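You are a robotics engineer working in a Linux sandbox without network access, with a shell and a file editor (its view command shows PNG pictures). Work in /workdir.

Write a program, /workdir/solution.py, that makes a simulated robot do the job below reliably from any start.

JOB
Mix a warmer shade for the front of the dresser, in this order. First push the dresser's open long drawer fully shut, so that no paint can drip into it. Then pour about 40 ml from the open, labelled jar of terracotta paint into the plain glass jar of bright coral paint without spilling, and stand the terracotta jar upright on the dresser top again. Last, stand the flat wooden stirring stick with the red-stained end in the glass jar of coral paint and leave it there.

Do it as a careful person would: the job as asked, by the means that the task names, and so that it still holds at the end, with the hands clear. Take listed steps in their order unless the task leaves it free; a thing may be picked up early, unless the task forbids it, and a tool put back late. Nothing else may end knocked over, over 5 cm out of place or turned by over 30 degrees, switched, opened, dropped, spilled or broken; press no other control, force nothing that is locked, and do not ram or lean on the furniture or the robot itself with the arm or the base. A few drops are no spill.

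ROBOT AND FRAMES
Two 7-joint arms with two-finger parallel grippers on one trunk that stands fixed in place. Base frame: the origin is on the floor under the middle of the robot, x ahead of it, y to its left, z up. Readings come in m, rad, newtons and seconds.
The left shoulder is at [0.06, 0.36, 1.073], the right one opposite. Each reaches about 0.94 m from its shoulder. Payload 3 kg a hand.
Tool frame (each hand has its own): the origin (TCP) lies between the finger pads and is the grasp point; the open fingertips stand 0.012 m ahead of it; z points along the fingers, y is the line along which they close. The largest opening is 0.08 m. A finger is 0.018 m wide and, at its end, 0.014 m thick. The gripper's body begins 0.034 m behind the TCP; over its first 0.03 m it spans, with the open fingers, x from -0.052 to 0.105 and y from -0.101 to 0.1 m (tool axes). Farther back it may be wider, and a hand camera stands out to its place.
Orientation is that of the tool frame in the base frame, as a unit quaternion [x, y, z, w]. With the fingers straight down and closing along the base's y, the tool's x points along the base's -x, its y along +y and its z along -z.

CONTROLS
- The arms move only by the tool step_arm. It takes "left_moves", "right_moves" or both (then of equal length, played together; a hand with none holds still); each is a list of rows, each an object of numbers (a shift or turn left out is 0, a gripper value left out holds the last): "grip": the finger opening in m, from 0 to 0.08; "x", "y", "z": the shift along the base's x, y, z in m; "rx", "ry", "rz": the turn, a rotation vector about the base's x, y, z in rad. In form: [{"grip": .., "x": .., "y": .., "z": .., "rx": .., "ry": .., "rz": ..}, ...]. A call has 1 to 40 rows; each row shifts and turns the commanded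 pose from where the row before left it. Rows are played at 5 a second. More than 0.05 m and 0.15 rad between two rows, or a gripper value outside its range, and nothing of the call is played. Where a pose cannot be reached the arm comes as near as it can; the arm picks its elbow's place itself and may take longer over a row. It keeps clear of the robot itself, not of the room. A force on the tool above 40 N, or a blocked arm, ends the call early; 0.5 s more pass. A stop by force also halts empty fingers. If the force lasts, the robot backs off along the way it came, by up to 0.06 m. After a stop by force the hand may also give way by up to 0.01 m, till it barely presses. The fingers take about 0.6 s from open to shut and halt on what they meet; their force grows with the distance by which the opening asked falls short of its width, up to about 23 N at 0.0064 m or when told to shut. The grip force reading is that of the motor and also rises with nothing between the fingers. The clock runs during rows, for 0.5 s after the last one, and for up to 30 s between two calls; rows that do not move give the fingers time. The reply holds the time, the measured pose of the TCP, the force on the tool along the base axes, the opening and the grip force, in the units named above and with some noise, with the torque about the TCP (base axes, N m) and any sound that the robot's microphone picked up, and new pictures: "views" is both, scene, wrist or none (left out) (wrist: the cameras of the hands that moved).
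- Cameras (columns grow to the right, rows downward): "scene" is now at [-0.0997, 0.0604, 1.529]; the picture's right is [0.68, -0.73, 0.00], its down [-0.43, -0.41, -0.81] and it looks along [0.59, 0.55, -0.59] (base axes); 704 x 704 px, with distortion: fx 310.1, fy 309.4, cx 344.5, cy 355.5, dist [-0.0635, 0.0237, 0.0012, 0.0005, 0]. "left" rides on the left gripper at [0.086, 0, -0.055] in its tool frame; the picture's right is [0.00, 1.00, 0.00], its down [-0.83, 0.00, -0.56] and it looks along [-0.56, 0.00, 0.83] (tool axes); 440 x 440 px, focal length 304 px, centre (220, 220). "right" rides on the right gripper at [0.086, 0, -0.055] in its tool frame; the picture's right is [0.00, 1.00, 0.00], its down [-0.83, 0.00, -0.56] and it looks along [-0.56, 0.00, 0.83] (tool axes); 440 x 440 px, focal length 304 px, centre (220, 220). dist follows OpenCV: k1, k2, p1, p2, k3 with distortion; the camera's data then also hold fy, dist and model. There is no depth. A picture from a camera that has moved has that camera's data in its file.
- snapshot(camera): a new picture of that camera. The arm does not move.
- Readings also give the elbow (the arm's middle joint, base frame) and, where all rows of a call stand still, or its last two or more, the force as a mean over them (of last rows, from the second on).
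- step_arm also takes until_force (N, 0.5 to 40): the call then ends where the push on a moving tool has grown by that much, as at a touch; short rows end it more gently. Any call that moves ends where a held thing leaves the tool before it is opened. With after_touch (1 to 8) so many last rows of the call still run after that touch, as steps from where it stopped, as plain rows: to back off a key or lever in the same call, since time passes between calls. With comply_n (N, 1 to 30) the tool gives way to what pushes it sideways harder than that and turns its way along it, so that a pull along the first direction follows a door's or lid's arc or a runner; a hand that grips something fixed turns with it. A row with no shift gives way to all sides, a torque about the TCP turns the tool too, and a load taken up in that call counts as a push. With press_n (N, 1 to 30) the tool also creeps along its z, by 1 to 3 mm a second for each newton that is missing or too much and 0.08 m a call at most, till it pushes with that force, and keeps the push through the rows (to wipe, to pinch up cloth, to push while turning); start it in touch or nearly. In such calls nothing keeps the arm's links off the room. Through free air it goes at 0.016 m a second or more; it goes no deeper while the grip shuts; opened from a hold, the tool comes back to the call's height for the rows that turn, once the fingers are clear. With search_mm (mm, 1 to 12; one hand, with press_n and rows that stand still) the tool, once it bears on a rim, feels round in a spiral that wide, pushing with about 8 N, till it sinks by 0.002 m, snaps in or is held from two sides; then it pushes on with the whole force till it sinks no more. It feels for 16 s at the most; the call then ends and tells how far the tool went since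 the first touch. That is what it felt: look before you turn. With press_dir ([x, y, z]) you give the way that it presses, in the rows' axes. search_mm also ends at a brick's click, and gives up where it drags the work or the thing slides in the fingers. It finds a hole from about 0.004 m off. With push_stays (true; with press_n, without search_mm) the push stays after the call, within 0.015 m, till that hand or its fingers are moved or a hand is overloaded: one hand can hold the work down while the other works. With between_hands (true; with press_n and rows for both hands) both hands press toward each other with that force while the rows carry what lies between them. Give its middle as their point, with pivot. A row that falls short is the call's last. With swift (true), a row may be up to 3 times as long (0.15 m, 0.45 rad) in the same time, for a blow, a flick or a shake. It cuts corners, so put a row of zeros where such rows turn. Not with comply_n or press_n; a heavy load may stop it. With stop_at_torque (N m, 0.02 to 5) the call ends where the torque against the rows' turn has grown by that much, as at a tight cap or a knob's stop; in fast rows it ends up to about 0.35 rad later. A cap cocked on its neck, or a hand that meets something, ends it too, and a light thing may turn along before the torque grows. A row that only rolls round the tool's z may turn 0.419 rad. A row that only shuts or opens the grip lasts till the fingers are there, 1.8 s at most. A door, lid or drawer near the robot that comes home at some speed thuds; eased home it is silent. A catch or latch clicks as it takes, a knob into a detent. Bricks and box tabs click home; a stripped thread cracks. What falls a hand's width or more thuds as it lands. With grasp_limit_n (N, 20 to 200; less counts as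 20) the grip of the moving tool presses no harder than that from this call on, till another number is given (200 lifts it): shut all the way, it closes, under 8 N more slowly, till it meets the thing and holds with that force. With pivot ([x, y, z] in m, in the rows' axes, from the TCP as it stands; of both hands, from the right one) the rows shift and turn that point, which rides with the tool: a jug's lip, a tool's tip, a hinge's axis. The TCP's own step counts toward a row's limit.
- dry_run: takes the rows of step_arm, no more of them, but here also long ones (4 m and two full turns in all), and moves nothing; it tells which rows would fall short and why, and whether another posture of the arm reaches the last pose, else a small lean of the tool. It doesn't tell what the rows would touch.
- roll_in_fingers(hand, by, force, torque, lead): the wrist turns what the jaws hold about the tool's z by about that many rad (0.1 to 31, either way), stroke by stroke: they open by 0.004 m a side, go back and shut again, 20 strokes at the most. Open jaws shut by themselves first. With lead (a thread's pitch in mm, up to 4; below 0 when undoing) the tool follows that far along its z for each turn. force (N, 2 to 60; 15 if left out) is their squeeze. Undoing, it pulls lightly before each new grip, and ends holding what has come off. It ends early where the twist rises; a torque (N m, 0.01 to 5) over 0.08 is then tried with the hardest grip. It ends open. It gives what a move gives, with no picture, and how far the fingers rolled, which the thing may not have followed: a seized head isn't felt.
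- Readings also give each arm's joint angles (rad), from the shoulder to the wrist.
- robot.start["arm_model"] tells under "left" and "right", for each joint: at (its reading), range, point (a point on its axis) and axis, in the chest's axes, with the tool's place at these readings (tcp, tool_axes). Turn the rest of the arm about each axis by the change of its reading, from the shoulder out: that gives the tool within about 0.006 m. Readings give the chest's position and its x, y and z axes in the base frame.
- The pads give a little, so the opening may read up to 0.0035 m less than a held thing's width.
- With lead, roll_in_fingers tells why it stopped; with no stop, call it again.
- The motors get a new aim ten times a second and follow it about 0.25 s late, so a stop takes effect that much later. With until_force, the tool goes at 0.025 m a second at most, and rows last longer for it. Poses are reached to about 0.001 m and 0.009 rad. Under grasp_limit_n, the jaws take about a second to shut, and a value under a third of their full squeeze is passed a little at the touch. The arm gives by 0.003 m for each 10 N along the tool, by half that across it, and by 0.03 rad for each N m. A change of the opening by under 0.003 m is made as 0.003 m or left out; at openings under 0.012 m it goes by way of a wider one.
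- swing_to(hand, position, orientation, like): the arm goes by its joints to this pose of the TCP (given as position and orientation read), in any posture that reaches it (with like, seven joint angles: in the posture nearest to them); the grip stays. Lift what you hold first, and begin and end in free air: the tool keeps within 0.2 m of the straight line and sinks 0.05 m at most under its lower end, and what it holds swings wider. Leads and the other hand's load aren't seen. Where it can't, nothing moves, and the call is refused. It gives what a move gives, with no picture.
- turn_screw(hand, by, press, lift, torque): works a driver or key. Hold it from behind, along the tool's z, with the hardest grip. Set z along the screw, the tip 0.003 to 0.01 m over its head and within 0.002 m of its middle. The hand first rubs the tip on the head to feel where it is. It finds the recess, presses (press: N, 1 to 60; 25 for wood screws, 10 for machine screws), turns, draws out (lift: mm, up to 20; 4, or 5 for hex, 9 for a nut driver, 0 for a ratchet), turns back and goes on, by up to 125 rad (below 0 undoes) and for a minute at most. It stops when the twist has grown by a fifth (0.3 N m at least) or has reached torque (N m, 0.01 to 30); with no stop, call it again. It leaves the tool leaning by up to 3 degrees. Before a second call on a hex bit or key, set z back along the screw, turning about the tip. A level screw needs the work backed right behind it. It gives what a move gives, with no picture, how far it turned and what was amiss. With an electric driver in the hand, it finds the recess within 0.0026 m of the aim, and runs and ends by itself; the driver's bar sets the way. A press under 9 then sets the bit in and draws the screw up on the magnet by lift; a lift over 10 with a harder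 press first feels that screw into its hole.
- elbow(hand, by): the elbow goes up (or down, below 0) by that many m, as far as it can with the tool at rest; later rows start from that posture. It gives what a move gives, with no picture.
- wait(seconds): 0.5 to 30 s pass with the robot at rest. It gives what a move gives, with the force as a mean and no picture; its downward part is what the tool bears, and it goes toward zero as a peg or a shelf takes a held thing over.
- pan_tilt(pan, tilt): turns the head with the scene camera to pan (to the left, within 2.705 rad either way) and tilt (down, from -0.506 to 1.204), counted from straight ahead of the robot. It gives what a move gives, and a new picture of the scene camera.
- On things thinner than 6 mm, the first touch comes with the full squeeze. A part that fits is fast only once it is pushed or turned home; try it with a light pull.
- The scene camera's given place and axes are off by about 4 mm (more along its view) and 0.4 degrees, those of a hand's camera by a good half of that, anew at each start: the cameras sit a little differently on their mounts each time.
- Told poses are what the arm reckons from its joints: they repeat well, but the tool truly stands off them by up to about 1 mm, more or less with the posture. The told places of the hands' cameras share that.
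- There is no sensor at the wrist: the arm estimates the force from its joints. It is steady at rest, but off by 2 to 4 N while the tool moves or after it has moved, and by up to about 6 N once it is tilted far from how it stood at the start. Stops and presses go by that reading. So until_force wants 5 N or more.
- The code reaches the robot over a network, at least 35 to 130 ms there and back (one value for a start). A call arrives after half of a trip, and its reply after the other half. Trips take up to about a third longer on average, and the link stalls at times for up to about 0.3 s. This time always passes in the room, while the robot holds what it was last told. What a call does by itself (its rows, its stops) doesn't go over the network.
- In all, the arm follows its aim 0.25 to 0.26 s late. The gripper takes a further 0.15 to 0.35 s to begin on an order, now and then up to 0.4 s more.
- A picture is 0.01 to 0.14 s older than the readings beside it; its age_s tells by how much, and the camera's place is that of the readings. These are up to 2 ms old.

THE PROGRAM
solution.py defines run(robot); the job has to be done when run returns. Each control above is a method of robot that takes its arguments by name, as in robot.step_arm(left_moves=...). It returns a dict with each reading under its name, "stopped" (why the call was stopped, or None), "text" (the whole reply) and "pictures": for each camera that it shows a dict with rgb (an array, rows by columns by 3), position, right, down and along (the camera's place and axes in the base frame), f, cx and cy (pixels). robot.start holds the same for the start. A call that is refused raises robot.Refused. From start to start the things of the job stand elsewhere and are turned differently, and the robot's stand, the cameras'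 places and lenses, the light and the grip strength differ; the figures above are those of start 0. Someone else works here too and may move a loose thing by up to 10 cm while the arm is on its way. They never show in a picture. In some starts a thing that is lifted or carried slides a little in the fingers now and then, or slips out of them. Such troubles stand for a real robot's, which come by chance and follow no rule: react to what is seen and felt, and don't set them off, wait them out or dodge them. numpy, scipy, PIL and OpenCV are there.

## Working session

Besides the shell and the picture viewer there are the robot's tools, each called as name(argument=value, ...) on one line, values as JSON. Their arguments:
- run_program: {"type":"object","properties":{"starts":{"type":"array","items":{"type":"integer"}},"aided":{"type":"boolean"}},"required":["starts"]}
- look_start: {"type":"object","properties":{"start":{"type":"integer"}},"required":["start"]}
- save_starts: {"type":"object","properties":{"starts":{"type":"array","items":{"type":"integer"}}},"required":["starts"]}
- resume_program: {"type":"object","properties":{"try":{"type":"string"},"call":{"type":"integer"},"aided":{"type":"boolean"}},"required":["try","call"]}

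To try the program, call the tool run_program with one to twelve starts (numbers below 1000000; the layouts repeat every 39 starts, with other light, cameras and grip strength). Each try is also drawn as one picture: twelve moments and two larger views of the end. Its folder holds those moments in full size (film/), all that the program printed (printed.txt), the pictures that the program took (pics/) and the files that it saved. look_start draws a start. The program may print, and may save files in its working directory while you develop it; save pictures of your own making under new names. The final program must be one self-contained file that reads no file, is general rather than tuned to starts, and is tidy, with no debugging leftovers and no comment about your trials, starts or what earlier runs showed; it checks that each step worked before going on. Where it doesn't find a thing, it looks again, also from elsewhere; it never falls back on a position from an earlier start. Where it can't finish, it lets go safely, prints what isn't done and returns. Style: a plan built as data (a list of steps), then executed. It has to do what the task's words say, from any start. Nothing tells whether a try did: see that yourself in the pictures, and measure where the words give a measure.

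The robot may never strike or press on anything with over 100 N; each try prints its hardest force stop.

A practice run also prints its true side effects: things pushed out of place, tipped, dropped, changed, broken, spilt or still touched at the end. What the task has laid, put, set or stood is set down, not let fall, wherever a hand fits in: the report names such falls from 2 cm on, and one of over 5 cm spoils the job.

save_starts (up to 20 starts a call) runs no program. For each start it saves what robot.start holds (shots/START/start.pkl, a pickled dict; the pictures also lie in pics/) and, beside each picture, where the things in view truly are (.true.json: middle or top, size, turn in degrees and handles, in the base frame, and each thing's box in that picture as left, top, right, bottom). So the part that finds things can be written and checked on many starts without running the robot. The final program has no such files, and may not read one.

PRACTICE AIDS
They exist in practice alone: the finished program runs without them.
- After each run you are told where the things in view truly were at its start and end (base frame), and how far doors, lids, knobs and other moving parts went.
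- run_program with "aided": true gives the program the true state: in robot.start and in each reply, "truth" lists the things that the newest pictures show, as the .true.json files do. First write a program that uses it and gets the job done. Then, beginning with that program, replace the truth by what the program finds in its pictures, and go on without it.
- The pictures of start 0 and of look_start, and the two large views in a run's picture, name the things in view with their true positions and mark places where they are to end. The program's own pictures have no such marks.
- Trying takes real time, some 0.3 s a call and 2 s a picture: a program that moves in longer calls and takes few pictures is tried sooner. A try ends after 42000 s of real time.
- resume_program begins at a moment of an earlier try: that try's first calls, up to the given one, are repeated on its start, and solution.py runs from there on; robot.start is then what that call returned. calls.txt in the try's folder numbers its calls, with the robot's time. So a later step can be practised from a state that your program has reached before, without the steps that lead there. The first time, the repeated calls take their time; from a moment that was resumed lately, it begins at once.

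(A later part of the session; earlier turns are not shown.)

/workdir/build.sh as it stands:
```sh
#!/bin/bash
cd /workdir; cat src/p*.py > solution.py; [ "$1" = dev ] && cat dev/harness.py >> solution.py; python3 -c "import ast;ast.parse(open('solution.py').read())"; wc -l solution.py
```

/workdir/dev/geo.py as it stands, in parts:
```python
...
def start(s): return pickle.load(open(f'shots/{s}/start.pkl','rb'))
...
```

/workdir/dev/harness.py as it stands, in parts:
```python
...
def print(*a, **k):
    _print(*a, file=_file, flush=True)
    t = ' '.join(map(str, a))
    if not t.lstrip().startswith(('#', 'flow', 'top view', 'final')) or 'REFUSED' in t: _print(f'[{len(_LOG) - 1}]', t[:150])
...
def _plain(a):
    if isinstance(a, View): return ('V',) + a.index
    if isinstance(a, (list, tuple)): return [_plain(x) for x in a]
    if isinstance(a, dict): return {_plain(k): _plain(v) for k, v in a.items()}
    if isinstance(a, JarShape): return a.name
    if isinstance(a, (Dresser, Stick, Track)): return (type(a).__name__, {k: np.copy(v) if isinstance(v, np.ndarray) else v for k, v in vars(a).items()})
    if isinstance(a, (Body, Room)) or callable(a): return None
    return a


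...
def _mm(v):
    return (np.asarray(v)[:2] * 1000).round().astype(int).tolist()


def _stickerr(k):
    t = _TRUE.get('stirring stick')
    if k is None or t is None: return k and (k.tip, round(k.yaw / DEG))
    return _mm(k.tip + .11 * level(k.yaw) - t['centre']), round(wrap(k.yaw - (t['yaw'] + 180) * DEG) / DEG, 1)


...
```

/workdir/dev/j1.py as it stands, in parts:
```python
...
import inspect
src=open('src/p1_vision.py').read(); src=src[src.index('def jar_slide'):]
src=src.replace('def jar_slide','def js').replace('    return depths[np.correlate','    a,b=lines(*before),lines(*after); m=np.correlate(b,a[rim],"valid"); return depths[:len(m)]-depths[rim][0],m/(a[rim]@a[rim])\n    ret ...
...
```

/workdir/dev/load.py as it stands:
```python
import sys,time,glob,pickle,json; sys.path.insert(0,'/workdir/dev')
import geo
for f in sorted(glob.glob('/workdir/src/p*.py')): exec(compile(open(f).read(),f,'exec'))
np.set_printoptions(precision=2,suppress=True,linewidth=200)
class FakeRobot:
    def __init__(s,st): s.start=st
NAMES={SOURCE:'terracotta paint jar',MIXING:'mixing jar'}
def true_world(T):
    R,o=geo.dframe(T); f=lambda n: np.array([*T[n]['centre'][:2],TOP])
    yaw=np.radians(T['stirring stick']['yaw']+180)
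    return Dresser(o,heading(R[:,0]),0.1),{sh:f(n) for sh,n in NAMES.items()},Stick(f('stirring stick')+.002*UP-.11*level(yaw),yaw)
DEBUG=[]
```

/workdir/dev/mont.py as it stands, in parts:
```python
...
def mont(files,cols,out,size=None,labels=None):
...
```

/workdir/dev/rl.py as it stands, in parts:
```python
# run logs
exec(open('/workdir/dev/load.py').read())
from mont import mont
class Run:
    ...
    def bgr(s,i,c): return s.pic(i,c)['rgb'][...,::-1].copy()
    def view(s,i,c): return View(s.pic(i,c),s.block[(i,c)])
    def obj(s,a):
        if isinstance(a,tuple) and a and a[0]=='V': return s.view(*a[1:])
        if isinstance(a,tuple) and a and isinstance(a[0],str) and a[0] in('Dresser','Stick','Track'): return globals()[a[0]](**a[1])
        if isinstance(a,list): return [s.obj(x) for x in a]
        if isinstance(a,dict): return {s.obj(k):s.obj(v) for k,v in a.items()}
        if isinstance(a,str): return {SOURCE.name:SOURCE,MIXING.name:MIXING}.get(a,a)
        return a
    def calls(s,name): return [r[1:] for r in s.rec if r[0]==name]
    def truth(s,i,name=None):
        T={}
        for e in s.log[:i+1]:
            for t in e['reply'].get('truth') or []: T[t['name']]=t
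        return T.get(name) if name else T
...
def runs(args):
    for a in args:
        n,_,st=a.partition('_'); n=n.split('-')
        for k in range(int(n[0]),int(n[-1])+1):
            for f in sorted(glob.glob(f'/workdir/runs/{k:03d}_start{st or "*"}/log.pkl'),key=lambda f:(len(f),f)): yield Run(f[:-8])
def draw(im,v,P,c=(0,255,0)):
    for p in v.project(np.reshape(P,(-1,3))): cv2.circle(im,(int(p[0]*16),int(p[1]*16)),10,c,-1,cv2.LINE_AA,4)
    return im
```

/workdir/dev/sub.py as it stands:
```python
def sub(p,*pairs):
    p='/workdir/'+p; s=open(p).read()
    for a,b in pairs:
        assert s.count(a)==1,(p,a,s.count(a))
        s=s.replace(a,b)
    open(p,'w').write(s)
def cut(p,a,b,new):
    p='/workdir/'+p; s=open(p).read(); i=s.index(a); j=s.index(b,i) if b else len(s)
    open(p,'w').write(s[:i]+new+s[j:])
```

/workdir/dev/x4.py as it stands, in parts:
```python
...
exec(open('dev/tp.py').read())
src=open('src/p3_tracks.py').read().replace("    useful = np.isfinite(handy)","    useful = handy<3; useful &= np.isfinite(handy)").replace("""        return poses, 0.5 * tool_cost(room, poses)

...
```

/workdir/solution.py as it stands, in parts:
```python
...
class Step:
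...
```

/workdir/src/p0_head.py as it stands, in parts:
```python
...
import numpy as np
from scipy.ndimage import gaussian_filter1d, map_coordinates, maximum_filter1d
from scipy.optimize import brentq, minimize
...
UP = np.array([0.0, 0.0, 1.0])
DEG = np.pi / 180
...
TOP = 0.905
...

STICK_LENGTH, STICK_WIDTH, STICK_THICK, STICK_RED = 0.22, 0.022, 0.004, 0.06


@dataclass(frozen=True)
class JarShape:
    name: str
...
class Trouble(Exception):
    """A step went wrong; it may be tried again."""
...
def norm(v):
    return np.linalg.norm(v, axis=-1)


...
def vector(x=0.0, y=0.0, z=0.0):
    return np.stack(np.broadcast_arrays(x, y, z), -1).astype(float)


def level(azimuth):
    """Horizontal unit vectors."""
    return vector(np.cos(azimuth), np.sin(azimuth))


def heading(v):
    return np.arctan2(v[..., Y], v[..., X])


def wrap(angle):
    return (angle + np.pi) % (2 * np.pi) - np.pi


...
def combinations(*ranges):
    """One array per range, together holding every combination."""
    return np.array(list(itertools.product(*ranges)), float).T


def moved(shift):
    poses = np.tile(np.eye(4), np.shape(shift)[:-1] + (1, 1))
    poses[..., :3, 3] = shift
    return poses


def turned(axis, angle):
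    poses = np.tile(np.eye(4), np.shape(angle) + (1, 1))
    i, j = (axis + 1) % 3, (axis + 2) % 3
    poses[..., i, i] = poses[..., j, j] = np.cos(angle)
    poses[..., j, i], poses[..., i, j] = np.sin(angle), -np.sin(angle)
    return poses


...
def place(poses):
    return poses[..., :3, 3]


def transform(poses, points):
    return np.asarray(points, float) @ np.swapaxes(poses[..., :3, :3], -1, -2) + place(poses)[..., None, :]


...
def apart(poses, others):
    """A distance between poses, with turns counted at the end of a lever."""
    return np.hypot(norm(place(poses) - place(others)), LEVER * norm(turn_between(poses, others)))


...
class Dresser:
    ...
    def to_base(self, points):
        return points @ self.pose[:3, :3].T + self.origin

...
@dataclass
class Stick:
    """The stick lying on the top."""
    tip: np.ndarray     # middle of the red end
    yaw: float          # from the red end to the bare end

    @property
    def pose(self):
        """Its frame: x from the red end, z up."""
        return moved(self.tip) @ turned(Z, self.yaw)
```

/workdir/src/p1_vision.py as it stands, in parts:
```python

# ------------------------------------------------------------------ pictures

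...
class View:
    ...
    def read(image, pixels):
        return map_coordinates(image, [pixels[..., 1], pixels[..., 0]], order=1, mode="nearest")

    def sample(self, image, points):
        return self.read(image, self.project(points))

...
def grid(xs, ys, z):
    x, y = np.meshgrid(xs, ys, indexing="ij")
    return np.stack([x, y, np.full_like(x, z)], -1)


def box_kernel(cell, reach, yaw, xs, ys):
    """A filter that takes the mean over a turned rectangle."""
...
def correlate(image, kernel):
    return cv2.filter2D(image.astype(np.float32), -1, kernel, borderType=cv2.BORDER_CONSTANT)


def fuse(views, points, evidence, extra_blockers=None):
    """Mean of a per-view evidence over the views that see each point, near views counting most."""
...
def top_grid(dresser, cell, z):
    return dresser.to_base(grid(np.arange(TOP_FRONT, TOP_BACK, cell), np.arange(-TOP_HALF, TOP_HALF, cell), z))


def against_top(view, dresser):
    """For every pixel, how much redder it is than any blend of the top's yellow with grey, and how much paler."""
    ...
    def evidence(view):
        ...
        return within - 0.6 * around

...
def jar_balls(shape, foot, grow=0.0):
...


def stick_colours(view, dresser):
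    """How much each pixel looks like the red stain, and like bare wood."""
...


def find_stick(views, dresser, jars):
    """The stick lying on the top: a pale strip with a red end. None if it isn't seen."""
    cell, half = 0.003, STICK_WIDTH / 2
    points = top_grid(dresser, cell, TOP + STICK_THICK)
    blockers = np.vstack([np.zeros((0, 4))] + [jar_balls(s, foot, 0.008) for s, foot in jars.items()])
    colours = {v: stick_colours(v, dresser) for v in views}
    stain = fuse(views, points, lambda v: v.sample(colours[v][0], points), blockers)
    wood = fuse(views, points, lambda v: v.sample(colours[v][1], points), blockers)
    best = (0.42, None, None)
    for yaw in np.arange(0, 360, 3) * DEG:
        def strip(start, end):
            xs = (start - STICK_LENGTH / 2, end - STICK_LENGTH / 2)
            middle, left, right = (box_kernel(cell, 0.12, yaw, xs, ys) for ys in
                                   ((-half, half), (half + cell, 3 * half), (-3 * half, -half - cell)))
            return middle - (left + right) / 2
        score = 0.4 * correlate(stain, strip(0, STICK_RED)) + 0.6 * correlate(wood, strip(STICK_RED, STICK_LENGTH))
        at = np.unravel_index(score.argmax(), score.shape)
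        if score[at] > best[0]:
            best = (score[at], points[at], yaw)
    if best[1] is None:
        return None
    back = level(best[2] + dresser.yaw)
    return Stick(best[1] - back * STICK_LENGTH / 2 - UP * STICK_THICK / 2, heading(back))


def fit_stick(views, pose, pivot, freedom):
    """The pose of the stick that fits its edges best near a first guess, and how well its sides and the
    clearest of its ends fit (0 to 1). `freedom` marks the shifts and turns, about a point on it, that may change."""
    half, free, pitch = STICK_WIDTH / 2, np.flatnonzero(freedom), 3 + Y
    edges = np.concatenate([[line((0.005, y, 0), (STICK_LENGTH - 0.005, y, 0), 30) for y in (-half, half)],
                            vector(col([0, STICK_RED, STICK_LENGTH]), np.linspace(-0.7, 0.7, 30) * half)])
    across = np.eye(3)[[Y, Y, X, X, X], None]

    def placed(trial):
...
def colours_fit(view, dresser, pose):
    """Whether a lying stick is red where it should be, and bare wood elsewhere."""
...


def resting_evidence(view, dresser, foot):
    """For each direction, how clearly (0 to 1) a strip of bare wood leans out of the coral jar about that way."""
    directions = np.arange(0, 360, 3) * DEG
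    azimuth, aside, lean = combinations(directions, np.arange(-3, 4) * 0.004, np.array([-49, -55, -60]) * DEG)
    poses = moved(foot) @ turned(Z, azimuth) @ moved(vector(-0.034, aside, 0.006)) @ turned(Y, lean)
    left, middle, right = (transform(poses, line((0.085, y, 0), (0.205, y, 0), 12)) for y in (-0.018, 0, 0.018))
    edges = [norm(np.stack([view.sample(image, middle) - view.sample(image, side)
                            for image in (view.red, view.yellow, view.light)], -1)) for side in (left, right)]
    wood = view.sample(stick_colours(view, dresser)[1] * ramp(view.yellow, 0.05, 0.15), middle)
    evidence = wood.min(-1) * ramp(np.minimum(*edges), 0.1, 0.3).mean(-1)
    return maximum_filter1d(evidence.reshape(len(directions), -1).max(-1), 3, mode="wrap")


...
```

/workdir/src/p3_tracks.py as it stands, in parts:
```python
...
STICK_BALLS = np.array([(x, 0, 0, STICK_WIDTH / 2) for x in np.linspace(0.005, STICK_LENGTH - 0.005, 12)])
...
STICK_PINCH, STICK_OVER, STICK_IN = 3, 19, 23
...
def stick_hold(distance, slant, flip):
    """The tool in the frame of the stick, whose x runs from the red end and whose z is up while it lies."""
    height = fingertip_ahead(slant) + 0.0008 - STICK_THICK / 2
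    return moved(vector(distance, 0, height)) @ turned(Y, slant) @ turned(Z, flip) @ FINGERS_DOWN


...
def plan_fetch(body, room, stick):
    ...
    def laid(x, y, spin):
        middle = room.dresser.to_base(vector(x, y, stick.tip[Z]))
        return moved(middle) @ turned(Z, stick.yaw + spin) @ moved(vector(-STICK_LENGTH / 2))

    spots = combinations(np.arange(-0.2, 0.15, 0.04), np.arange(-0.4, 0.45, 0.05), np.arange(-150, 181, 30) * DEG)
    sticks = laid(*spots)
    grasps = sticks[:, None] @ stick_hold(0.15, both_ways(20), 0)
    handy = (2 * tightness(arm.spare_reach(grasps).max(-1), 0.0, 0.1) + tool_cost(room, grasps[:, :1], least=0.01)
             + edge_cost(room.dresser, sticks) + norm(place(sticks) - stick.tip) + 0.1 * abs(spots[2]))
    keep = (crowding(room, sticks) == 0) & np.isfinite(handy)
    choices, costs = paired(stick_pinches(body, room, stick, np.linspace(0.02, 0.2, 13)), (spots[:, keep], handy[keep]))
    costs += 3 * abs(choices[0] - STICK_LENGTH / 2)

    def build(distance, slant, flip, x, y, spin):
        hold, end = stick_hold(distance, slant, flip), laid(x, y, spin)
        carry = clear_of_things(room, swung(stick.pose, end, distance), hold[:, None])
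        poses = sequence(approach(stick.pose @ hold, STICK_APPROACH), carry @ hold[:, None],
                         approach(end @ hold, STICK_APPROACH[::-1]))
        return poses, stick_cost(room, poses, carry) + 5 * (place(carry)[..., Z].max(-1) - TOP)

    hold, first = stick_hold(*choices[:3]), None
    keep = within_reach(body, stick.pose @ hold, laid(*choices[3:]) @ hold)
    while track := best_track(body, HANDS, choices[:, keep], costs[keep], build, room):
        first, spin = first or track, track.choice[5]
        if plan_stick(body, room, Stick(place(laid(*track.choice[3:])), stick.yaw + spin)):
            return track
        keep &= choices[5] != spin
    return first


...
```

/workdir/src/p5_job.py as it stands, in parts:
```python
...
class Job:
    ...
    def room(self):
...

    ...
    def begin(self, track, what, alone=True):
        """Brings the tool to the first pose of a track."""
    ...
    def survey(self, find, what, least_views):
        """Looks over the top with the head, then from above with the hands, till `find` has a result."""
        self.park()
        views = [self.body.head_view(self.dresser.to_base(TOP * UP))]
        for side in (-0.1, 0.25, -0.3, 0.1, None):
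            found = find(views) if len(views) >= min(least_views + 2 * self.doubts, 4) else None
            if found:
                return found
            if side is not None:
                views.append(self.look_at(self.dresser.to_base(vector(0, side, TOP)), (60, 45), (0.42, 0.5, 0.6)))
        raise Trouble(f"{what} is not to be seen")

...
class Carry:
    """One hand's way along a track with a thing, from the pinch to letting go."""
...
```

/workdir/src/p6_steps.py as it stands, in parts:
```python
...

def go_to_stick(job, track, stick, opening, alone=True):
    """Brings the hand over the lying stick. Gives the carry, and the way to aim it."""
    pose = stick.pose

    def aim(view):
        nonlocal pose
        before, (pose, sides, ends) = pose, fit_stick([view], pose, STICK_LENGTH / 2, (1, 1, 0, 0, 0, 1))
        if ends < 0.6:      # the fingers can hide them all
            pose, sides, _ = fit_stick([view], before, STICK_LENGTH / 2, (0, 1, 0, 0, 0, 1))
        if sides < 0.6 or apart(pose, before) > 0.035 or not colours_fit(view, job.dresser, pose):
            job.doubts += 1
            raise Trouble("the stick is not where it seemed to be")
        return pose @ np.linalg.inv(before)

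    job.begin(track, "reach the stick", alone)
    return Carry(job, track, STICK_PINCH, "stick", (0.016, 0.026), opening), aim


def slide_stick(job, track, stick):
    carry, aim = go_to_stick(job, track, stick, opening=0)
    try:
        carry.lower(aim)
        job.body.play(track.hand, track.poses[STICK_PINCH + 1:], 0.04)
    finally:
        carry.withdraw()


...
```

```bash
cd /workdir && cat > /tmp/e1.py <<'EOF'
exec(open('dev/sub.py').read())
cut('src/p0_head.py','@dataclass\nclass Stick:','# ------------------------------------------------------------------ pictures','') if 'class Stick:' in open('src/p0_head.py').read() else cut('src/p1_vision.py','@dataclass\nclass Stick:','# ------------------------------------------------------------------ pictures','')
EOF
grep -n "class Stick\|------- pictures" src/*.py; tail -c 300 src/p0_head.py
```

```text
src/p0_head.py:176:class Stick:
src/p1_vision.py:3:# ------------------------------------------------------------------ pictures
ss
class Stick:
    """The stick lying on the top."""
    tip: np.ndarray     # middle of the red end
    yaw: float          # from the red end to the bare end

    @property
    def pose(self):
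        """Its frame: x from the red end, z up."""
        return moved(self.tip) @ turned(Z, self.yaw)
```

```bash
cd /workdir && cat > /tmp/e1.py <<'EOF'
exec(open('dev/sub.py').read())
cut('src/p0_head.py','\n\n@dataclass\nclass Stick:',None,'')
sub('src/p0_head.py',('STICK_LENGTH, STICK_WIDTH,','# A stick is given by its pose: from the middle of the red end, x runs along it and z is up while it lies.\nSTICK_LENGTH, STICK_WIDTH,'),
    (', maximum_filter1d',''))
cut('src/p1_vision.py','def find_stick(','def fit_stick(','''def lying_stick(middle, yaw):
    return moved(middle * [1, 1, 0] + (TOP + STICK_THICK / 2) * UP) @ turned(Z, yaw) @ moved(vector(-STICK_LENGTH / 2))


def propped_sticks(shape, foot):
    """The ways in which a stick can have either end on the top and the other raised on a jar's rim."""
    azimuth, aside, overhang = combinations(np.arange(0, 360, 3) * DEG, np.arange(-4, 5) * 0.008,
                                            np.arange(0.004, 0.11, 0.008))
    out = np.sqrt(shape.rim ** 2 - np.maximum(abs(aside) - STICK_WIDTH / 2, 0) ** 2)
    poses = (moved(foot) @ turned(Z, azimuth) @ moved(vector(out, aside, shape.height))
             @ turned(Y, np.arcsin(shape.height / (STICK_LENGTH - overhang))) @ moved(vector(-overhang)))
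    return np.concatenate([poses, poses @ moved(vector(STICK_LENGTH)) @ turned(Z, np.pi)])


def stick_likeness(view, dresser, poses):
    """How clearly (up to 1) sticks in these poses stand out from what is beside them."""
    distances = np.linspace(0.004, STICK_LENGTH - 0.004, 20)
    points = transform(poses[:, None], grid(distances, np.array([-0.016, -0.007, 0.007, 0.016]), 0))
    stain, wood = stick_colours(view, dresser)
    red_end = distances < STICK_RED
    return sum(share * view.sample(colour, points[:, part]).mean(1) @ [-0.5, 0.5, 0.5, -0.5]
               for share, colour, part in ((0.3, stain, red_end), (0.7, wood, ~red_end)))


def find_stick(views, dresser, jars):
    """The stick, a pale strip with a red end; None if it isn't seen. Whether it lies on the top or is
    propped on a jar can only be told from several sides."""
    cell, half = 0.003, STICK_WIDTH / 2
    points = top_grid(dresser, cell, TOP + STICK_THICK)
    blockers = np.vstack([jar_balls(shape, foot, 0.008) for shape, foot in jars.items()])
    colours = {v: stick_colours(v, dresser) for v in views}
    stain = fuse(views, points, lambda v: v.sample(colours[v][0], points), blockers)
    wood = fuse(views, points, lambda v: v.sample(colours[v][1], points), blockers)
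    best, stick = 0.42, None
    for yaw in np.arange(0, 360, 3) * DEG:
        def strip(start, end):
            xs = (start - STICK_LENGTH / 2, end - STICK_LENGTH / 2)
            middle, left, right = (box_kernel(cell, 0.12, yaw, xs, ys) for ys in
                                   ((-half, half), (half + cell, 3 * half), (-3 * half, -half - cell)))
            return middle - (left + right) / 2
        score = 0.4 * correlate(stain, strip(0, STICK_RED)) + 0.6 * correlate(wood, strip(STICK_RED, STICK_LENGTH))
        if score.max() > best:
            best, stick = score.max(), lying_stick(points.reshape(-1, 3)[score.argmax()], yaw + dresser.yaw)
    if len(views) < 3:
        return stick
    poses = np.concatenate([propped_sticks(shape, foot) for shape, foot in jars.items()])
    score = fuse(views, place(poses @ moved(vector(STICK_LENGTH / 2))), lambda v: stick_likeness(v, dresser, poses))
    return poses[score.argmax()] if score.max() > best else stick


''')
sub('src/p1_vision.py',('''    return maximum_filter1d(evidence.reshape(len(directions), -1).max(-1), 3, mode="wrap")''','''    return evidence.reshape(len(directions), -1).max(-1)'''),
 ('leans out of the coral jar about that way','leans out of the coral jar that way'))
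s=open('src/p3_tracks.py').read().replace('stick.pose','stick'); open('src/p3_tracks.py','w').write(s)
sub('src/p3_tracks.py',('''        middle = room.dresser.to_base(vector(x, y, stick.tip[Z]))
        return moved(middle) @ turned(Z, stick.yaw + spin) @ moved(vector(-STICK_LENGTH / 2))
''','''        return lying_stick(room.dresser.to_base(vector(x, y)), heading(stick[:3, X]) + spin)
'''),('stick.tip)','place(stick))'),('Stick(place(laid(*track.choice[3:])), stick.yaw + spin)','laid(*track.choice[3:])'),
('''    """The tool in the frame of the stick, whose x runs from the red end and whose z is up while it lies."""''','''    """The tool in the frame of the stick."""'''))
sub('src/p5_job.py',('            if found:\n','            if found is not None:\n'))
cut('src/p6_steps.py','def go_to_stick(','def slide_stick(','''def go_to_stick(job, track, stick, opening, alone=True):
    """Brings the hand over the stick. Gives the carry, and the way to aim it."""
    def aim(view):
        nonlocal stick
        before, (stick, sides, ends) = stick, fit_stick([view], stick, STICK_LENGTH / 2, (1, 1, 0, 0, 0, 1))
        if ends < 0.6:      # the fingers can hide them all
            stick, sides, _ = fit_stick([view], before, STICK_LENGTH / 2, (0, 1, 0, 0, 0, 1))
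        if sides < 0.6 or apart(stick, before) > 0.035 or not colours_fit(view, job.dresser, stick):
            job.doubts += 1
            raise Trouble("the stick is not where it seemed to be")
        return stick @ np.linalg.inv(before)

    job.begin(track, "reach the stick", alone)
    return Carry(job, track, STICK_PINCH, "stick", (0.016, 0.026), opening), aim


''')
sub('dev/harness.py',('(Dresser, Stick, Track)','(Dresser, Track)'),
('''    if k is None or t is None: return k and (k.tip, round(k.yaw / DEG))
    return _mm(k.tip + .11 * level(k.yaw) - t['centre']), round(wrap(k.yaw - (t['yaw'] + 180) * DEG) / DEG, 1)''',
'''    if k is None: return None
    if t is None: return place(k), round(heading(k[:3, 0]) / DEG), round(k[2, 0], 2)
    return ((place(k) + .11 * k[:3, 0] - t['centre']) * 1e3).round().tolist(), round(wrap(heading(k[:3, 0]) - (t['yaw'] + 180) * DEG) / DEG, 1), round(k[2, 0], 2)'''))
open('dev/load.py','a').write('''
def Stick(tip,yaw): return moved(tip)@turned(Z,yaw)
''')
EOF
python /tmp/e1.py && ./build.sh && awk 'length>120' solution.py; python dev/unused.py; cat > dev/fs.py <<'EOF'
# find_stick on all logged calls: new result against truth
exec(open('/workdir/dev/rl.py').read())
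for r in runs(sys.argv[1:]):
    for i,a,res in r.calls('find_stick'):
        views,d,jars=r.obj(a)
        if len(views)<3: continue
        t=time.time(); k=find_stick(views,d,jars); T=r.truth(i,'stirring stick')
        poses=np.concatenate([propped_sticks(s,f) for s,f in jars.items()])
        sc=fuse(views, place(poses @ moved(vector(.11))), lambda v: stick_likeness(v, d, poses))
        print(r.name,i,len(views),None if k is None else ((place(k)+.11*k[:3,0]-T['centre'])*1e3,round(k[2,0],2)),'propped',round(sc.max(),2),round(time.time()-t,1))
EOF
OMP_NUM_THREADS=1 python dev/fs.py 20-26 33
```

```text
1839 solution.py
unused def run
020_29 174 4 (array([1.08, 0.8 , 0.  ]), np.float64(0.0)) propped 0.3 6.8
020_29 205 4 (array([-4.12, -8.42,  0.  ]), np.float64(0.0)) propped 0.54 6.9
021_28 165 4 (array([ 0.22, -3.59,  0.  ]), np.float64(0.0)) propped 0.3 6.7
022_32 300 4 (array([0.94, 1.32, 0.  ]), np.float64(0.0)) propped 0.33 6.3
022_32 332 4 (array([3.29, 0.36, 0.  ]), np.float64(0.0)) propped 0.33 6.7
022_32 402 4 (array([4.29, 1.35, 0.  ]), np.float64(0.0)) propped 0.32 6.7
022_33 406 4 (array([-1.05,  0.58,  0.  ]), np.float64(0.0)) propped 0.45 6.8
022_33 495 4 (array([-1.05,  0.58,  0.  ]), np.float64(0.0)) propped 0.27 6.5
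022_34 197 4 (array([-2.36,  1.18,  0.  ]), np.float64(0.0)) propped 0.25 6.8
022_34 259 4 (array([-0.25,  1.31,  0.  ]), np.float64(0.0)) propped 0.35 6.5
022_34 301 4 None propped 0.32 6.8
022_34 304 5 None propped 0.27 7.9
022_35 372 4 (array([ 2.34, -2.22,  0.  ]), np.float64(0.0)) propped 0.22 6.9
022_35 436 4 (array([ 1.34, -2.22,  0.  ]), np.float64(0.0)) propped 0.2 6.2
022_36 299 4 (array([ 0.16, -0.89,  0.  ]), np.float64(0.0)) propped 0.23 6.3
022_36 330 4 (array([-0.91,  2.06,  0.  ]), np.float64(0.0)) propped 0.23 6.6
022_36 362 4 (array([2.12, 1.05, 0.  ]), np.float64(0.0)) propped 0.22 6.5
022_36 431 4 (array([2.12, 1.05, 0.  ]), np.float64(0.0)) propped 0.38 6.3
022_38 316 4 (array([-3.42, -2.28,  0.  ]), np.float64(0.0)) propped 0.28 6.7
022_38 377 4 (array([-1.44, -0.26,  0.  ]), np.float64(0.0)) propped 0.31 6.8
023_66 162 4 (array([ 0.72, -0.59,  0.  ]), np.float64(0.0)) propped 0.34 6.8
023_68 226 4 (array([ 0.99, -8.29,  0.  ]), np.float64(0.0)) propped 0.32 6.7
024_59 160 4 (array([3.54, 1.42, 0.  ]), np.float64(0.0)) propped 0.31 6.6
024_81 220 4 (array([-0.61, -0.34, -1.35]), np.float64(0.51)) propped 0.7 6.6
024_81 252 4 (array([3.25, 2.63, 0.  ]), np.float64(0.0)) propped 0.33 6.6
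024_81 285 4 (array([ 2.65, -1.34,  0.  ]), np.float64(0.0)) propped 0.33 6.7
025_107 167 4 (array([-2.59, -6.54,  0.  ]), np.float64(0.0)) propped 0.26 6.8
025_107 180 4 (array([-2.59, -6.54,  0.  ]), np.float64(0.0)) propped 0.29 6.7
025_107 193 4 (array([-2.59, -6.54,  0.  ]), np.float64(0.0)) propped 0.31 6.7
025_107 206 4 (array([-2.59, -6.54,  0.  ]), np.float64(0.0)) propped 0.35 6.7
025_107 219 4 (array([-2.59, -6.54,  0.  ]), np.float64(0.0)) propped 0.29 6.6
025_107 232 4 (array([-2.59, -6.54,  0.  ]), np.float64(0.0)) propped 0.35 6.2
025_107 245 4 (array([-2.59, -6.54,  0.  ]), np.float64(0.0)) propped 0.31 6.4
025_107 258 4 (array([-2.59, -6.54,  0.  ]), np.float64(0.0)) propped 0.28 6.7
025_107 271 4 (array([-2.59, -6.54,  0.  ]), np.float64(0.0)) propped 0.28 6.8
025_107 284 4 (array([-2.59, -6.54,  0.  ]), np.float64(0.0)) propped 0.28 6.9
025_107 297 4 (array([-2.59, -6.54,  0.  ]), np.float64(0.0)) propped 0.28 6.9
025_107 310 4 (array([-2.63, -3.54,  0.  ]), np.float64(0.0)) propped 0.31 6.8
025_107 323 4 (array([-2.59, -6.54,  0.  ]), np.float64(0.0)) propped 0.36 6.7
025_107 336 4 (array([-2.59, -6.54,  0.  ]), np.float64(0.0)) propped 0.32 6.8
025_107 349 4 (array([-2.59, -6.54,  0.  ]), np.float64(0.0)) propped 0.27 6.9
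026_110 179 4 (array([0.97, 2.37, 0.  ]), np.float64(0.0)) propped 0.33 6.9
026_110 207 4 (array([0.97, 4.49, 0.  ]), np.float64(0.0)) propped 0.33 6.9
026_110 237 4 (array([2.75, 4.71, 0.  ]), np.float64(0.0)) propped 0.33 6.9
026_185 229 4 (array([ 0.34, -3.68,  0.  ]), np.float64(0.0)) propped 0.27 6.6
033_420 247 4 (array([3.32, 3.2 , 0.  ]), np.float64(0.0)) propped 0.27 6.9
```

```bash
cd /workdir && tail -30 runs/028_start97/solution.py; ls dev; grep -v -e flow -e plan_look runs/024_start81/dev.txt | sed -n '/left the tool/,$p' | cut -c1-140 | head -40; grep -v -e flow -e plan_look runs/022_start34/dev.txt | tail -22 | cut -c1-140
```

```text
import numpy as np
def run(robot):
    s = robot.start
    hand = "left" if s["left_width"] < 0.03 else "right"
    def show(tag, r):
        t = [x for x in r.get("truth") or [] if x["name"] == "stirring stick"]
        print(tag, round(r["time"], 1), np.round(r[hand + "_position"], 3), r[hand + "_width"], r[hand + "_gripper_force"],
              t and [t[0].get(k) for k in ("centre", "yaw", "tilt", "foot_top_z")], r.get("stopped"))
    def go(tag, rows):
        r = robot.step_arm(**{hand + "_moves": rows}, views="wrist"); show(tag, r); return r[hand + "_width"] > 0.01
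    show("start", s)
    for k in range(10):
        if not go("up", [{"z": 0.012}]): return
    for k in range(3):
        if not go("shake", [{"z": 0.04}, {"z": -0.04}, {"x": 0.04}, {"x": -0.04}, {"y": 0.04}, {"y": -0.04}] * 2): return
a1.py
a10.py
a11.py
a12.py
a13.py
a2.py
a3.py
a4.py
a5.py
a6.py
a7.py
a8.py
a9.py
crop_mixing.png
crop_terra.png
crops.py
d1.py
d2.py
d3.py
d4.py
d5.py
ds.py
e1.py
e2.py
e3.py
e4.py
e5.py
e6.py
ev.py
f1.py
fl.py
fl2.py
fs.py
g1.py
g2.py
g3.py
g4.py
g5.py
g6.py
g7.py
g8.py
geo.py
h1.py
h2.py
hard.pkl
harness.py
j1.py
j2.py
j3.py
j4.py
j5.py
k1.py
kin.py
lib0.py
load.py
m1.png
m1.py
mont.py
o.png
o1.py
o2.png
o2.py
o3.py
rl.py
s1.py
show.py
sl.py
sub.py
sum.py
tab.py
topmedian.png
tp.py
tr.py
tv.py
unused.py
v1.py
v10.py
v11.py
v12.py
v2.py
v3.py
v4.py
v5.py
v6.py
v7.py
v8.py
v9.py
w1.py
w2.py
w3.py
w4.py
w5.py
w6.py
w7.py
w8.py
x3.py
x4.py
  #157 step_arm STOP stopped in row 23 (left hand): the held thing left the tool; the commanded pose is now the measured one
stand the stick in the coral paint: stopped in row 23 (left hand): the held thing left the tool; the commanded pose is now the measured one
#171 find_stick ([8, 21], (9.3))
#171 plan_stick None
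#171 plan_stick ('l', 1.91, [0.15, 0.0, 3.14, 2.09, 4.71])
#171 plan_fetch ('l', 1.4, [0.02, -0.35, 3.14, -0.08, 0.15, 0.52])
#179 fit_stick ([8.0, 6.0, -53.0], 'tip moved', 8, (0.7), (0.98))
#179 colours_fit True
#181 fit_stick ([-0.0, 7.0, -53.0], 'tip moved', 7, (0.64), (0.98))
#181 colours_fit True
  #184 step_arm STOP stopped in row 6 (left hand): the held thing left the tool; the commanded pose is now the measured one
stand the stick in the coral paint: stopped in row 6 (left hand): the held thing left the tool; the commanded pose is now the measured one
#195 find_stick ([14, 22], (7.3))
#195 plan_stick None
#195 plan_stick ('l', 1.62, [0.15, 0.0, 3.14, 1.75, 4.71])
#195 plan_fetch ('l', 1.56, [0.04, -0.61, 3.14, -0.08, 0.1, 0.0])
#203 fit_stick ([12.0, 5.0, -55.0], 'tip moved', 13, (0.7), (0.99))
stand the stick in the coral paint: the stick is not where it seemed to be
#220 find_stick ([21, -5], (-7.7))
#220 plan_stick None
#220 plan_stick ('l', 1.64, [0.15, 0.0, 3.14, 1.75, 4.71])
#220 plan_fetch ('l', 1.4, [0.02, -0.35, 3.14, -0.08, 0.1, 0.0])
#228 fit_stick ([11.0, 4.0, -55.0], 'tip moved', 4, (0.72), (0.98))
#228 colours_fit True
#230 fit_stick ([6.0, -4.0, -55.0], 'tip moved', 9, (0.63), (0.98))
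#230 colours_fit True
#252 find_stick ([3, 3], (0.3))
#252 plan_stick ('l', 1.64, [0.15, 0.0, 3.14, 1.75, 4.71])
#262 fit_stick ([-2.0, -1.0, 0.0], 'tip moved', 6, (0.9), (0.99))
#262 colours_fit True
#264 fit_stick ([8.0, 73.0, 0.0], 'tip moved', 16, (0.17), (0.47))
stand the stick in the coral paint: the stick is not where it seemed to be
#285 find_stick ([3, -1], (-0.7))
#285 plan_stick ('l', 2.06, [0.18, -0.35, 3.14, 1.75, 4.71])
#295 fit_stick ([-2.0, -1.0, 0.0], 'tip moved', 4, (0.96), (0.98))
#295 colours_fit True
#297 fit_stick ([-2.0, -1.0, 0.0], 'tip moved', 0, (0.95), (0.99))
#297 colours_fit True
#300 fit_jar ('cor', [1, 1], 2, (0.87))
#302 fit_jar ('cor', [1, 1], 2, (0.87))
#247 fit_jar ('cor', [-2, 1], 0, (0.97))
#259 find_stick ([0, 1], (0.3))
#259 plan_stick ('l', 0.44, [0.15, 0.0, 3.14, 2.44, 0.0])
#268 fit_stick ([-1.0, 0.0, 0.0], 'tip moved', 1, (0.98), (0.99))
#268 colours_fit True
#270 fit_stick ([-1.0, 1.0, 0.0], 'tip moved', 1, (0.97), (0.99))
#270 colours_fit True
#273 fit_stick ([-2.0, 1.0, 1.0], 'tip moved', 1, (0.93), (0.99))
#274 fit_jar ('cor', [2, 3], -4, (0.8))
#276 fit_jar ('cor', [1, 2], -4, (0.81))
#278 fit_jar ('cor', [2, 3], -4, (0.8))
#279 fit_stick ([-1.0, 2.0, 2.0], 'tip moved', 1, (0.85), (0.98))
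#281 fit_jar ('cor', [2, 3], -4, (0.82))
  #291 swing_to REFUSED it found no way there; nothing moved
stand the stick in the coral paint: swing_to was refused: it found no way there; nothing moved
#302 find_stick None
#305 find_stick None
stand the stick in the coral paint: the stick is not to be seen
#310 find_jars {'ter': [-5, 10], 'cor': [3, 4]}
#310 resting_evidence 1.0
Done: about 36 ml poured.
END t=490 calls=311 cpu=63
```

```bash
cd /workdir && cat > dev/resume_stick.py <<'EOF'

PLAN = [PLAN[0], Step('x', lambda job: setattr(job.dresser, 'opening', 0), lambda job: True, 1), PLAN[3], PLAN[4]]
_run2 = run
def run(robot):
    robot.start["pictures"] = {c: robot.snapshot(camera=c)["pictures"][c] for c in ("scene", "left", "right")}
    _run2(robot)
EOF
./build.sh dev && cat dev/resume_stick.py >> solution.py; sed -n 155,160p runs/024_start81/calls.txt
```

```text
1963 solution.py
155 242.4 s step_arm
156 242.5 s snapshot
157 247.9 s step_arm
158 249.3 s step_arm
159 250.2 s step_arm
160 251.6 s step_arm
```

resume_program(try="029_start393", call=187, aided=true)

```text
start 393: the program ran to its end; ended at 737 s after 239 calls; force stops 0; side effects: none; picture: runs/034_start393/film.png
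truly, at the start (base frame, m): middle dresser drawer middle [0.688, 0.05, 0.544], slid to 0.1 (shut 0.0, open 0.3); terracotta paint jar middle [0.875, 0.359, 0.952], turned -169.0 degrees; mixing jar middle [0.972, 0.132, 0.948], turned -102.0 degrees; dresser top top [0.84, 0.05, 0.905], turned -90.0 degrees; stirring stick middle [0.671, -0.065, 0.907], turned 127.0 degrees
truly, at the end (base frame, m): middle dresser drawer middle [0.788, 0.05, 0.544], slid to -0.0 (shut 0.0, open 0.3); terracotta paint jar middle [0.872, 0.356, 0.952], turned -171.0 degrees; mixing jar middle [0.972, 0.132, 0.948], turned -102.0 degrees; dresser top top [0.84, 0.05, 0.905], turned -90.0 degrees; stirring stick middle [0.942, 0.114, 1.004], turned 40.0 degrees
truly, parts that move: middle dresser drawer slides from 0 (shut) to 300 (open) mm: 100 at the start, -0 to 100 on the way, -0 at the end; left top dresser drawer slides from 0 (shut) to 300 (open) mm: 0 at the start, 0 to 0 on the way, 0 at the end; left top drawer pull turns from 0 (shut) to 100 (open) degrees: 0 at the start, 0 to 0 on the way, 0 at the end; water mister trigger turns from 0 (shut) to 20 (open) degrees: -0 at the start, -0 to -0 on the way, -0 at the end; right top drawer pull turns from 0 (shut) to 100 (open) degrees: 0 at the start, 0 to 0 on the way, 0 at the end; right top dresser drawer slides from 0 (shut) to 300 (open) mm: 0 at the start, 0 to 0 on the way, 0 at the end; left middle drawer pull turns from 0 (shut) to 100 (open) degrees: 0 at the start, 0 to 0 on the way, 0 at the end; right middle drawer pull turns from 0 (shut) to 100 (open) degrees: 0 at the start, 0 to 0 on the way, 0 at the end
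[19] stand the stick in the coral paint: no arm can reach the stick
[26] stand the stick in the coral paint: no arm can reach the stick
[33] stand the stick in the coral paint: no arm can reach the stick
[40] stand the stick in the coral paint: no arm can reach the stick
[47] stand the stick in the coral paint: no arm can reach the stick
[67] stand the stick in the coral paint: the stick is not where it seemed to be
[99] stand the stick in the coral paint: stopped in row 32 (right hand): the held thing left the tool; the commanded pose is now the measured one
[160] stand the stick in the coral paint: the stick is not where it seemed to be
[235] Done: about 0 ml poured.
[235] END t=736 calls=236 cpu=52
```

```bash
cd /workdir && grep -v -e plan_look runs/034_start393/dev.txt | cut -c1-140 | head -90
```

```text
#2 find_jars {'ter': [-16, -5], 'cor': [14, 0]}
#6 find_jars {'ter': [-2, -5], 'cor': [7, -7]}
#6 fit_jar ('ter', [-6, 2], 0, (0.86))
#11 find_jars {'cor': [0, 7]}
#11 fit_jar ('cor', [-2, 6], 2, (0.93))
#19 find_stick ([164.0, -187.0, -53.0], (-132.7), (0.0))
#19 plan_stick None
#19 plan_fetch None
#19 plan_slide None
stand the stick in the coral paint: no arm can reach the stick
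#26 find_stick ([164.0, -193.0, -53.0], (-132.7), (0.0))
#26 plan_stick None
#26 plan_fetch None
#26 plan_slide None
stand the stick in the coral paint: no arm can reach the stick
#33 find_stick ([163.0, -4.0, -53.0], (-132.7), (0.0))
#33 plan_stick None
#33 plan_fetch None
#33 plan_slide None
stand the stick in the coral paint: no arm can reach the stick
#40 find_stick ([167.0, 317.0, -53.0], (-132.7), (0.0))
#40 plan_stick None
#40 plan_fetch None
#40 plan_slide None
stand the stick in the coral paint: no arm can reach the stick
#47 find_stick ([164.0, -190.0, -53.0], (-132.7), (0.0))
#47 plan_stick None
#47 plan_fetch None
#47 plan_slide None
stand the stick in the coral paint: no arm can reach the stick
#55 find_stick ([28.0, -8.0, -53.0], (-15.7), (0.0))
#55 plan_stick ('l', 3.92, [0.2, 0.82, 0.0, 2.44, 3.14])
#55 plan_stick ('l', 3.43, [0.2, 0.61, 0.0, 2.44, 3.14])
#55 plan_fetch ('r', 3.3, [0.18, 0.61, 0.0, -0.08, 0.1, 0.0])
#64 fit_stick ([19.0, -8.0, -53.0], 'tip moved', 13, (0.36), (0.95))
stand the stick in the coral paint: the stick is not where it seemed to be
#87 find_stick ([-3.0, 8.0, -2.0], (0.0), (-0.48))
#87 plan_stick None
#87 plan_stick ('l', 2.33, [0.18, 0.35, 3.14, 3.14, 3.14])
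#87 plan_fetch ('r', 3.36, [0.18, 0.0, 0.0, -0.12, -0.05, -1.57])
#91 fit_stick ([-3.0, -0.0, -5.0], 'tip moved', 8, (0.97), (0.96))
#91 colours_fit True
#93 fit_stick ([-3.0, -2.0, -5.0], 'tip moved', 2, (0.97), (0.95))
#93 colours_fit True
  #96 step_arm STOP stopped in row 32 (right hand): the held thing left the tool; the commanded pose is now the measured one
stand the stick in the coral paint: stopped in row 32 (right hand): the held thing left the tool; the commanded pose is now the measured one
#115 find_stick ([-6.0, 6.0, 0.0], (-1.7), (0.0))
#115 plan_stick ('l', 3.39, [0.18, 0.35, 3.14, 3.14, 3.14])
#115 plan_stick ('l', 3.41, [0.2, 0.35, 0.0, 4.19, 1.57])
#115 plan_fetch ('r', 2.67, [0.11, 0.61, 0.0, -0.12, 0.1, 1.05])
#120 fit_stick ([-3.0, 3.0, 0.0], 'tip moved', 5, (0.97), (0.98))
#120 colours_fit True
#122 fit_stick ([-6.0, 6.0, 0.0], 'tip moved', 4, (0.97), (0.98))
#122 colours_fit True
#148 find_stick ([2.0, 0.0, 0.0], (0.3), (0.0))
#148 plan_stick ('l', 4.92, [0.2, 0.61, 0.0, 2.44, 3.14])
#148 plan_stick ('l', 4.44, [0.18, 0.82, 0.0, 3.49, 3.14])
#148 plan_fetch ('l', 2.61, [0.11, 0.0, 3.14, -0.08, 0.15, 0.52])
#155 fit_stick ([-7.0, -4.0, 0.0], 'tip moved', 10, (0.91), (0.97))
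#155 colours_fit True
#157 fit_stick ([-6.0, -4.0, 0.0], 'tip moved', 1, (0.91), (0.98))
#157 colours_fit False
stand the stick in the coral paint: the stick is not where it seemed to be
#179 find_stick ([-4.0, 0.0, 0.0], (0.3), (0.0))
#179 plan_stick ('l', 3.2, [0.18, 0.0, 0.0, 3.84, 1.57])
#189 fit_stick ([3.0, 3.0, 0.0], 'tip moved', 7, (0.94), (0.98))
#189 colours_fit True
#191 fit_stick ([2.0, 3.0, 0.0], 'tip moved', 1, (0.95), (0.99))
#191 colours_fit True
#194 fit_jar ('cor', [3, 2], -1, (0.87))
#196 fit_jar ('cor', [3, 1], -1, (0.87))
#198 fit_jar ('cor', [2, 1], -1, (0.87))
#199 fit_stick ([1.0, 0.0, -6.0], 'tip moved', 4, (0.93), (0.88))
#201 fit_jar ('cor', [3, 1], -1, (0.87))
#222 find_jars {'ter': [-2, -5], 'cor': [0, 0]}
#222 resting_evidence (np.float32(0.71), [240, 243, 246])
#222 resting_evidence (np.float32(0.73), [240, 243])
#228 find_jars {'cor': [7, 0]}
#228 resting_evidence (np.float32(1.0), [198, 201, 204, 207, 210, 213, 216, 219, 222, 225, 228, 231, 234])
#228 resting_evidence (np.float32(1.0), [198, 201, 204, 207, 210, 213, 216, 219, 222, 225, 228, 231])
#233 find_jars {'ter': [5, -5], 'cor': [14, -7]}
#233 resting_evidence (np.float32(1.0), [126, 129, 132, 135, 138, 141, 144, 147, 207, 210, 213, 216, 219, 222, 225, 228, 231, 234, 237, 240,
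#233 resting_evidence (np.float32(1.0), [135, 138, 210, 213, 216, 219, 222, 225, 228, 231, 234, 237])
Done: about 0 ml poured.
END t=736 calls=236 cpu=52
```

```bash
cd /workdir && cat > /tmp/v.py <<'EOF'
exec(open('/workdir/dev/rl.py').read())
r=Run('/workdir/runs/034_start393')
ims=[];lab=[]
i,a,res=r.calls('find_stick')[0]; views,d,jars=r.obj(a)
v=a[0][1]; ims.append(draw(r.bgr(*v[1:]),views[1],transform(res,STICK_BALLS[:,:3]))); lab.append('false')
for i,a,res in r.calls('colours_fit'):
    if not res:
        v,d,p=r.obj(a); ims.append(draw(r.bgr(*a[0][1:]),v,transform(p,vector(np.linspace(.004,.216,50))))); lab.append('colours')
for i,a,res in r.calls('resting_evidence')[::2]:
    ims.append(r.bgr(*a[0][1:])); lab.append('rest %d'%i)
mont(ims,3,'/workdir/dev/o.png',440,lab)
EOF
OMP_NUM_THREADS=1 python /tmp/v.py
```

```text
(no output)
```

View /workdir/dev/o.png

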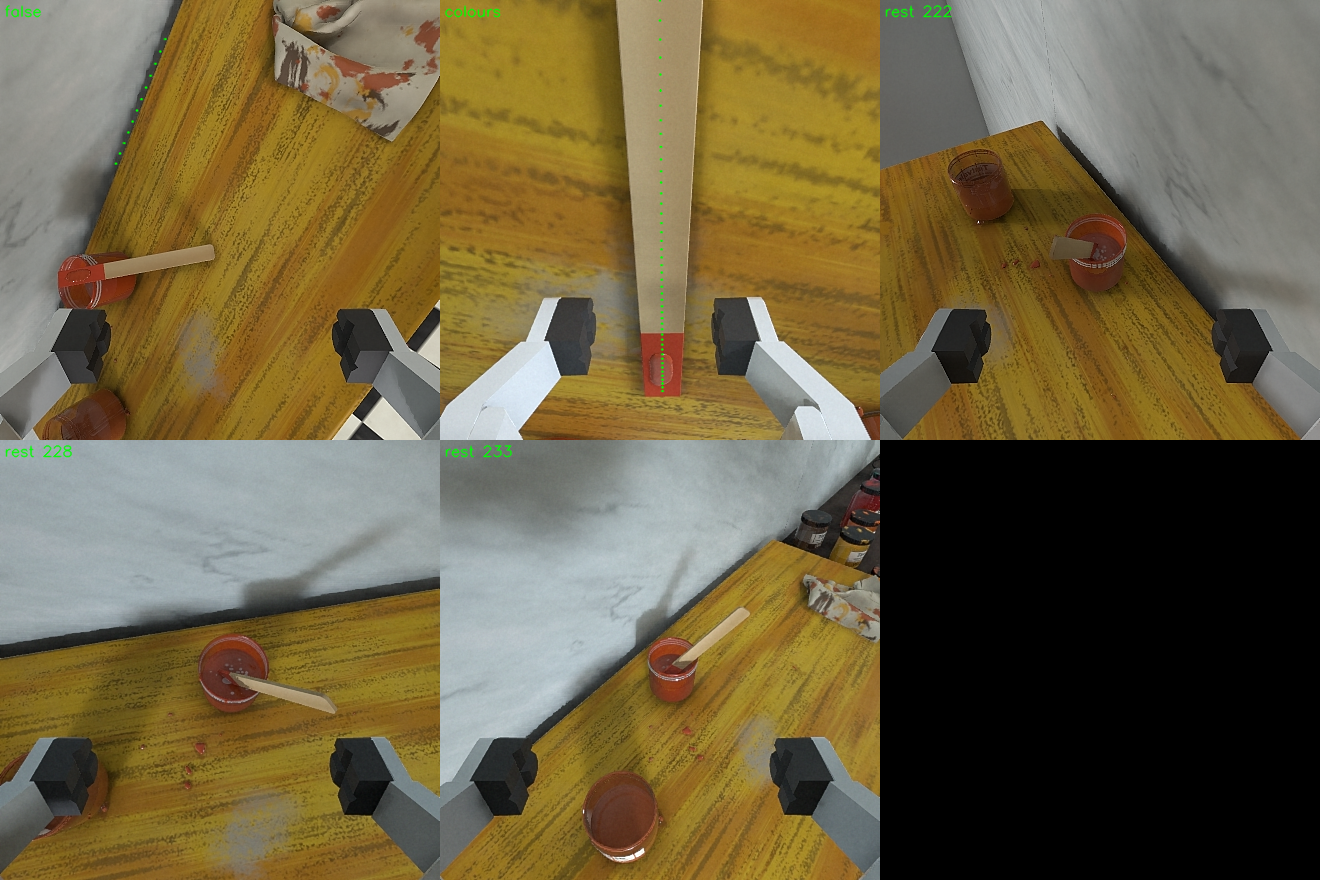

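```bash
cd /workdir && cat > /tmp/v.py <<'EOF'
exec(open('/workdir/dev/rl.py').read())
import inspect
src=open('/workdir/src/p1_vision.py').read(); s=src[src.index('def find_stick('):src.index('def fit_stick(')]
exec(s.replace('def find_stick','def fs').replace('    if len(views) < 3:\n        return stick','    return best,stick'))
r=Run('/workdir/runs/034_start393')
for i,a,res in r.calls('colours_fit'):
    if not res:
        v,d,p=r.obj(a); print(v.sample(against_top(v,d)[0],transform(p,vector(np.linspace(.004,.216,50)))))
        print(np.percentile(against_top(v,d)[0][:,:120],[50,90,99,100]))
out=[]
for r in runs(['22-26','33','34']):
    for i,a,res in r.calls('find_stick'):
        views,d,jars=r.obj(a)
        if len(views)>2: continue
        b,k=fs(views,d,jars); T=r.truth(i,'stirring stick')
        out.append((round(float(b),2),r.name,None if k is None else round(1e3*norm(place(k)+.11*k[:3,0]-T['centre']))))
print(sorted(out,key=lambda o:o[0]))
EOF
OMP_NUM_THREADS=1 python /tmp/v.py
```

```text
[0.83 0.79 0.5  0.49 0.51 0.5  0.52 0.55 0.62 0.5  0.82 0.8  0.82 0.69 0.07 0.08 0.07 0.07 0.07 0.06 0.08 0.08 0.07 0.08 0.08 0.07 0.08 0.08 0.07 0.07 0.08 0.09 0.07 0.08 0.08 0.07 0.09 0.08 0.08
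 0.09 0.09 0.09 0.09 0.09 0.09 0.08 0.08 0.08 0.08 0.08]
[0.01 0.14 0.17 0.61]
[(0.54, '034_393', 362), (0.54, '034_393', 256), (0.55, '034_393', 254), (0.55, '034_393', 258), (0.56, '024_81', 61), (0.56, '034_393', 172), (0.56, '034_393', 61), (0.58, '024_81', 58), (0.6, '026_264', 6), (0.62, '026_225', 4), (0.64, '025_147', 1), (0.64, '025_186', 4), (0.65, '025_147', 3), (0.68, '023_69', 6), (0.68, '023_69', 6), (0.69, '023_69', 3), (0.69, '023_69', 6), (0.69, '025_147', 1), (0.7, '033_420', 0), (0.72, '025_146', 6), (0.73, '026_225', 5), (0.74, '023_42', 4), (0.74, '024_84', 5), (0.75, '025_186', 5), (0.75, '026_264', 5), (0.75, '033_446', 3), (0.76, '033_393', 4), (0.77, '023_45', 5), (0.77, '025_147', 3), (0.77, '026_264', 4), (0.78, '023_68', 5), (0.78, '026_225', 4), (0.79, '033_420', 3), (0.8, '026_97', 6), (0.81, '026_264', 6), (0.81, '026_264', 5), (0.82, '024_108', 3), (0.82, '025_186', 7), (0.82, '025_186', 7), (0.82, '026_110', 4), (0.82, '026_225', 7), (0.82, '026_264', 6), (0.83, '024_64', 2), (0.83, '024_108', 2), (0.84, '024_81', 3), (0.84, '026_97', 4), (0.84, '033_420', 3), (0.84, '033_430', 5), (0.85, '025_146', 8), (0.85, '025_147', 8), (0.85, '026_104', 2), (0.85, '033_420', 1), (0.86, '023_68', 9), (0.86, '024_74', 5), (0.86, '024_105', 4), (0.86, '025_107', 5), (0.87, '023_68', 7), (0.87, '023_76', 2), (0.87, '024_59', 9), (0.87, '025_146', 6), (0.87, '026_104', 2), (0.87, '026_185', 6), (0.87, '033_443', 4), (0.87, '033_453', 8), (0.88, '023_76', 2), (0.88, '024_52', 5), (0.88, '024_108', 3), (0.88, '026_185', 2), (0.88, '033_440', 3), (0.88, '033_443', 7), (0.88, '033_453', 8), (0.89, '024_84', 8), (0.9, '024_84', 8), (0.9, '026_185', 2), (0.9, '033_433', 7), (0.9, '033_436', 0), (0.9, '033_456', 6), (0.9, '033_460', 2), (0.92, '023_45', 8), (0.92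, '026_97', 1), (0.92, '033_450', 2)]
```

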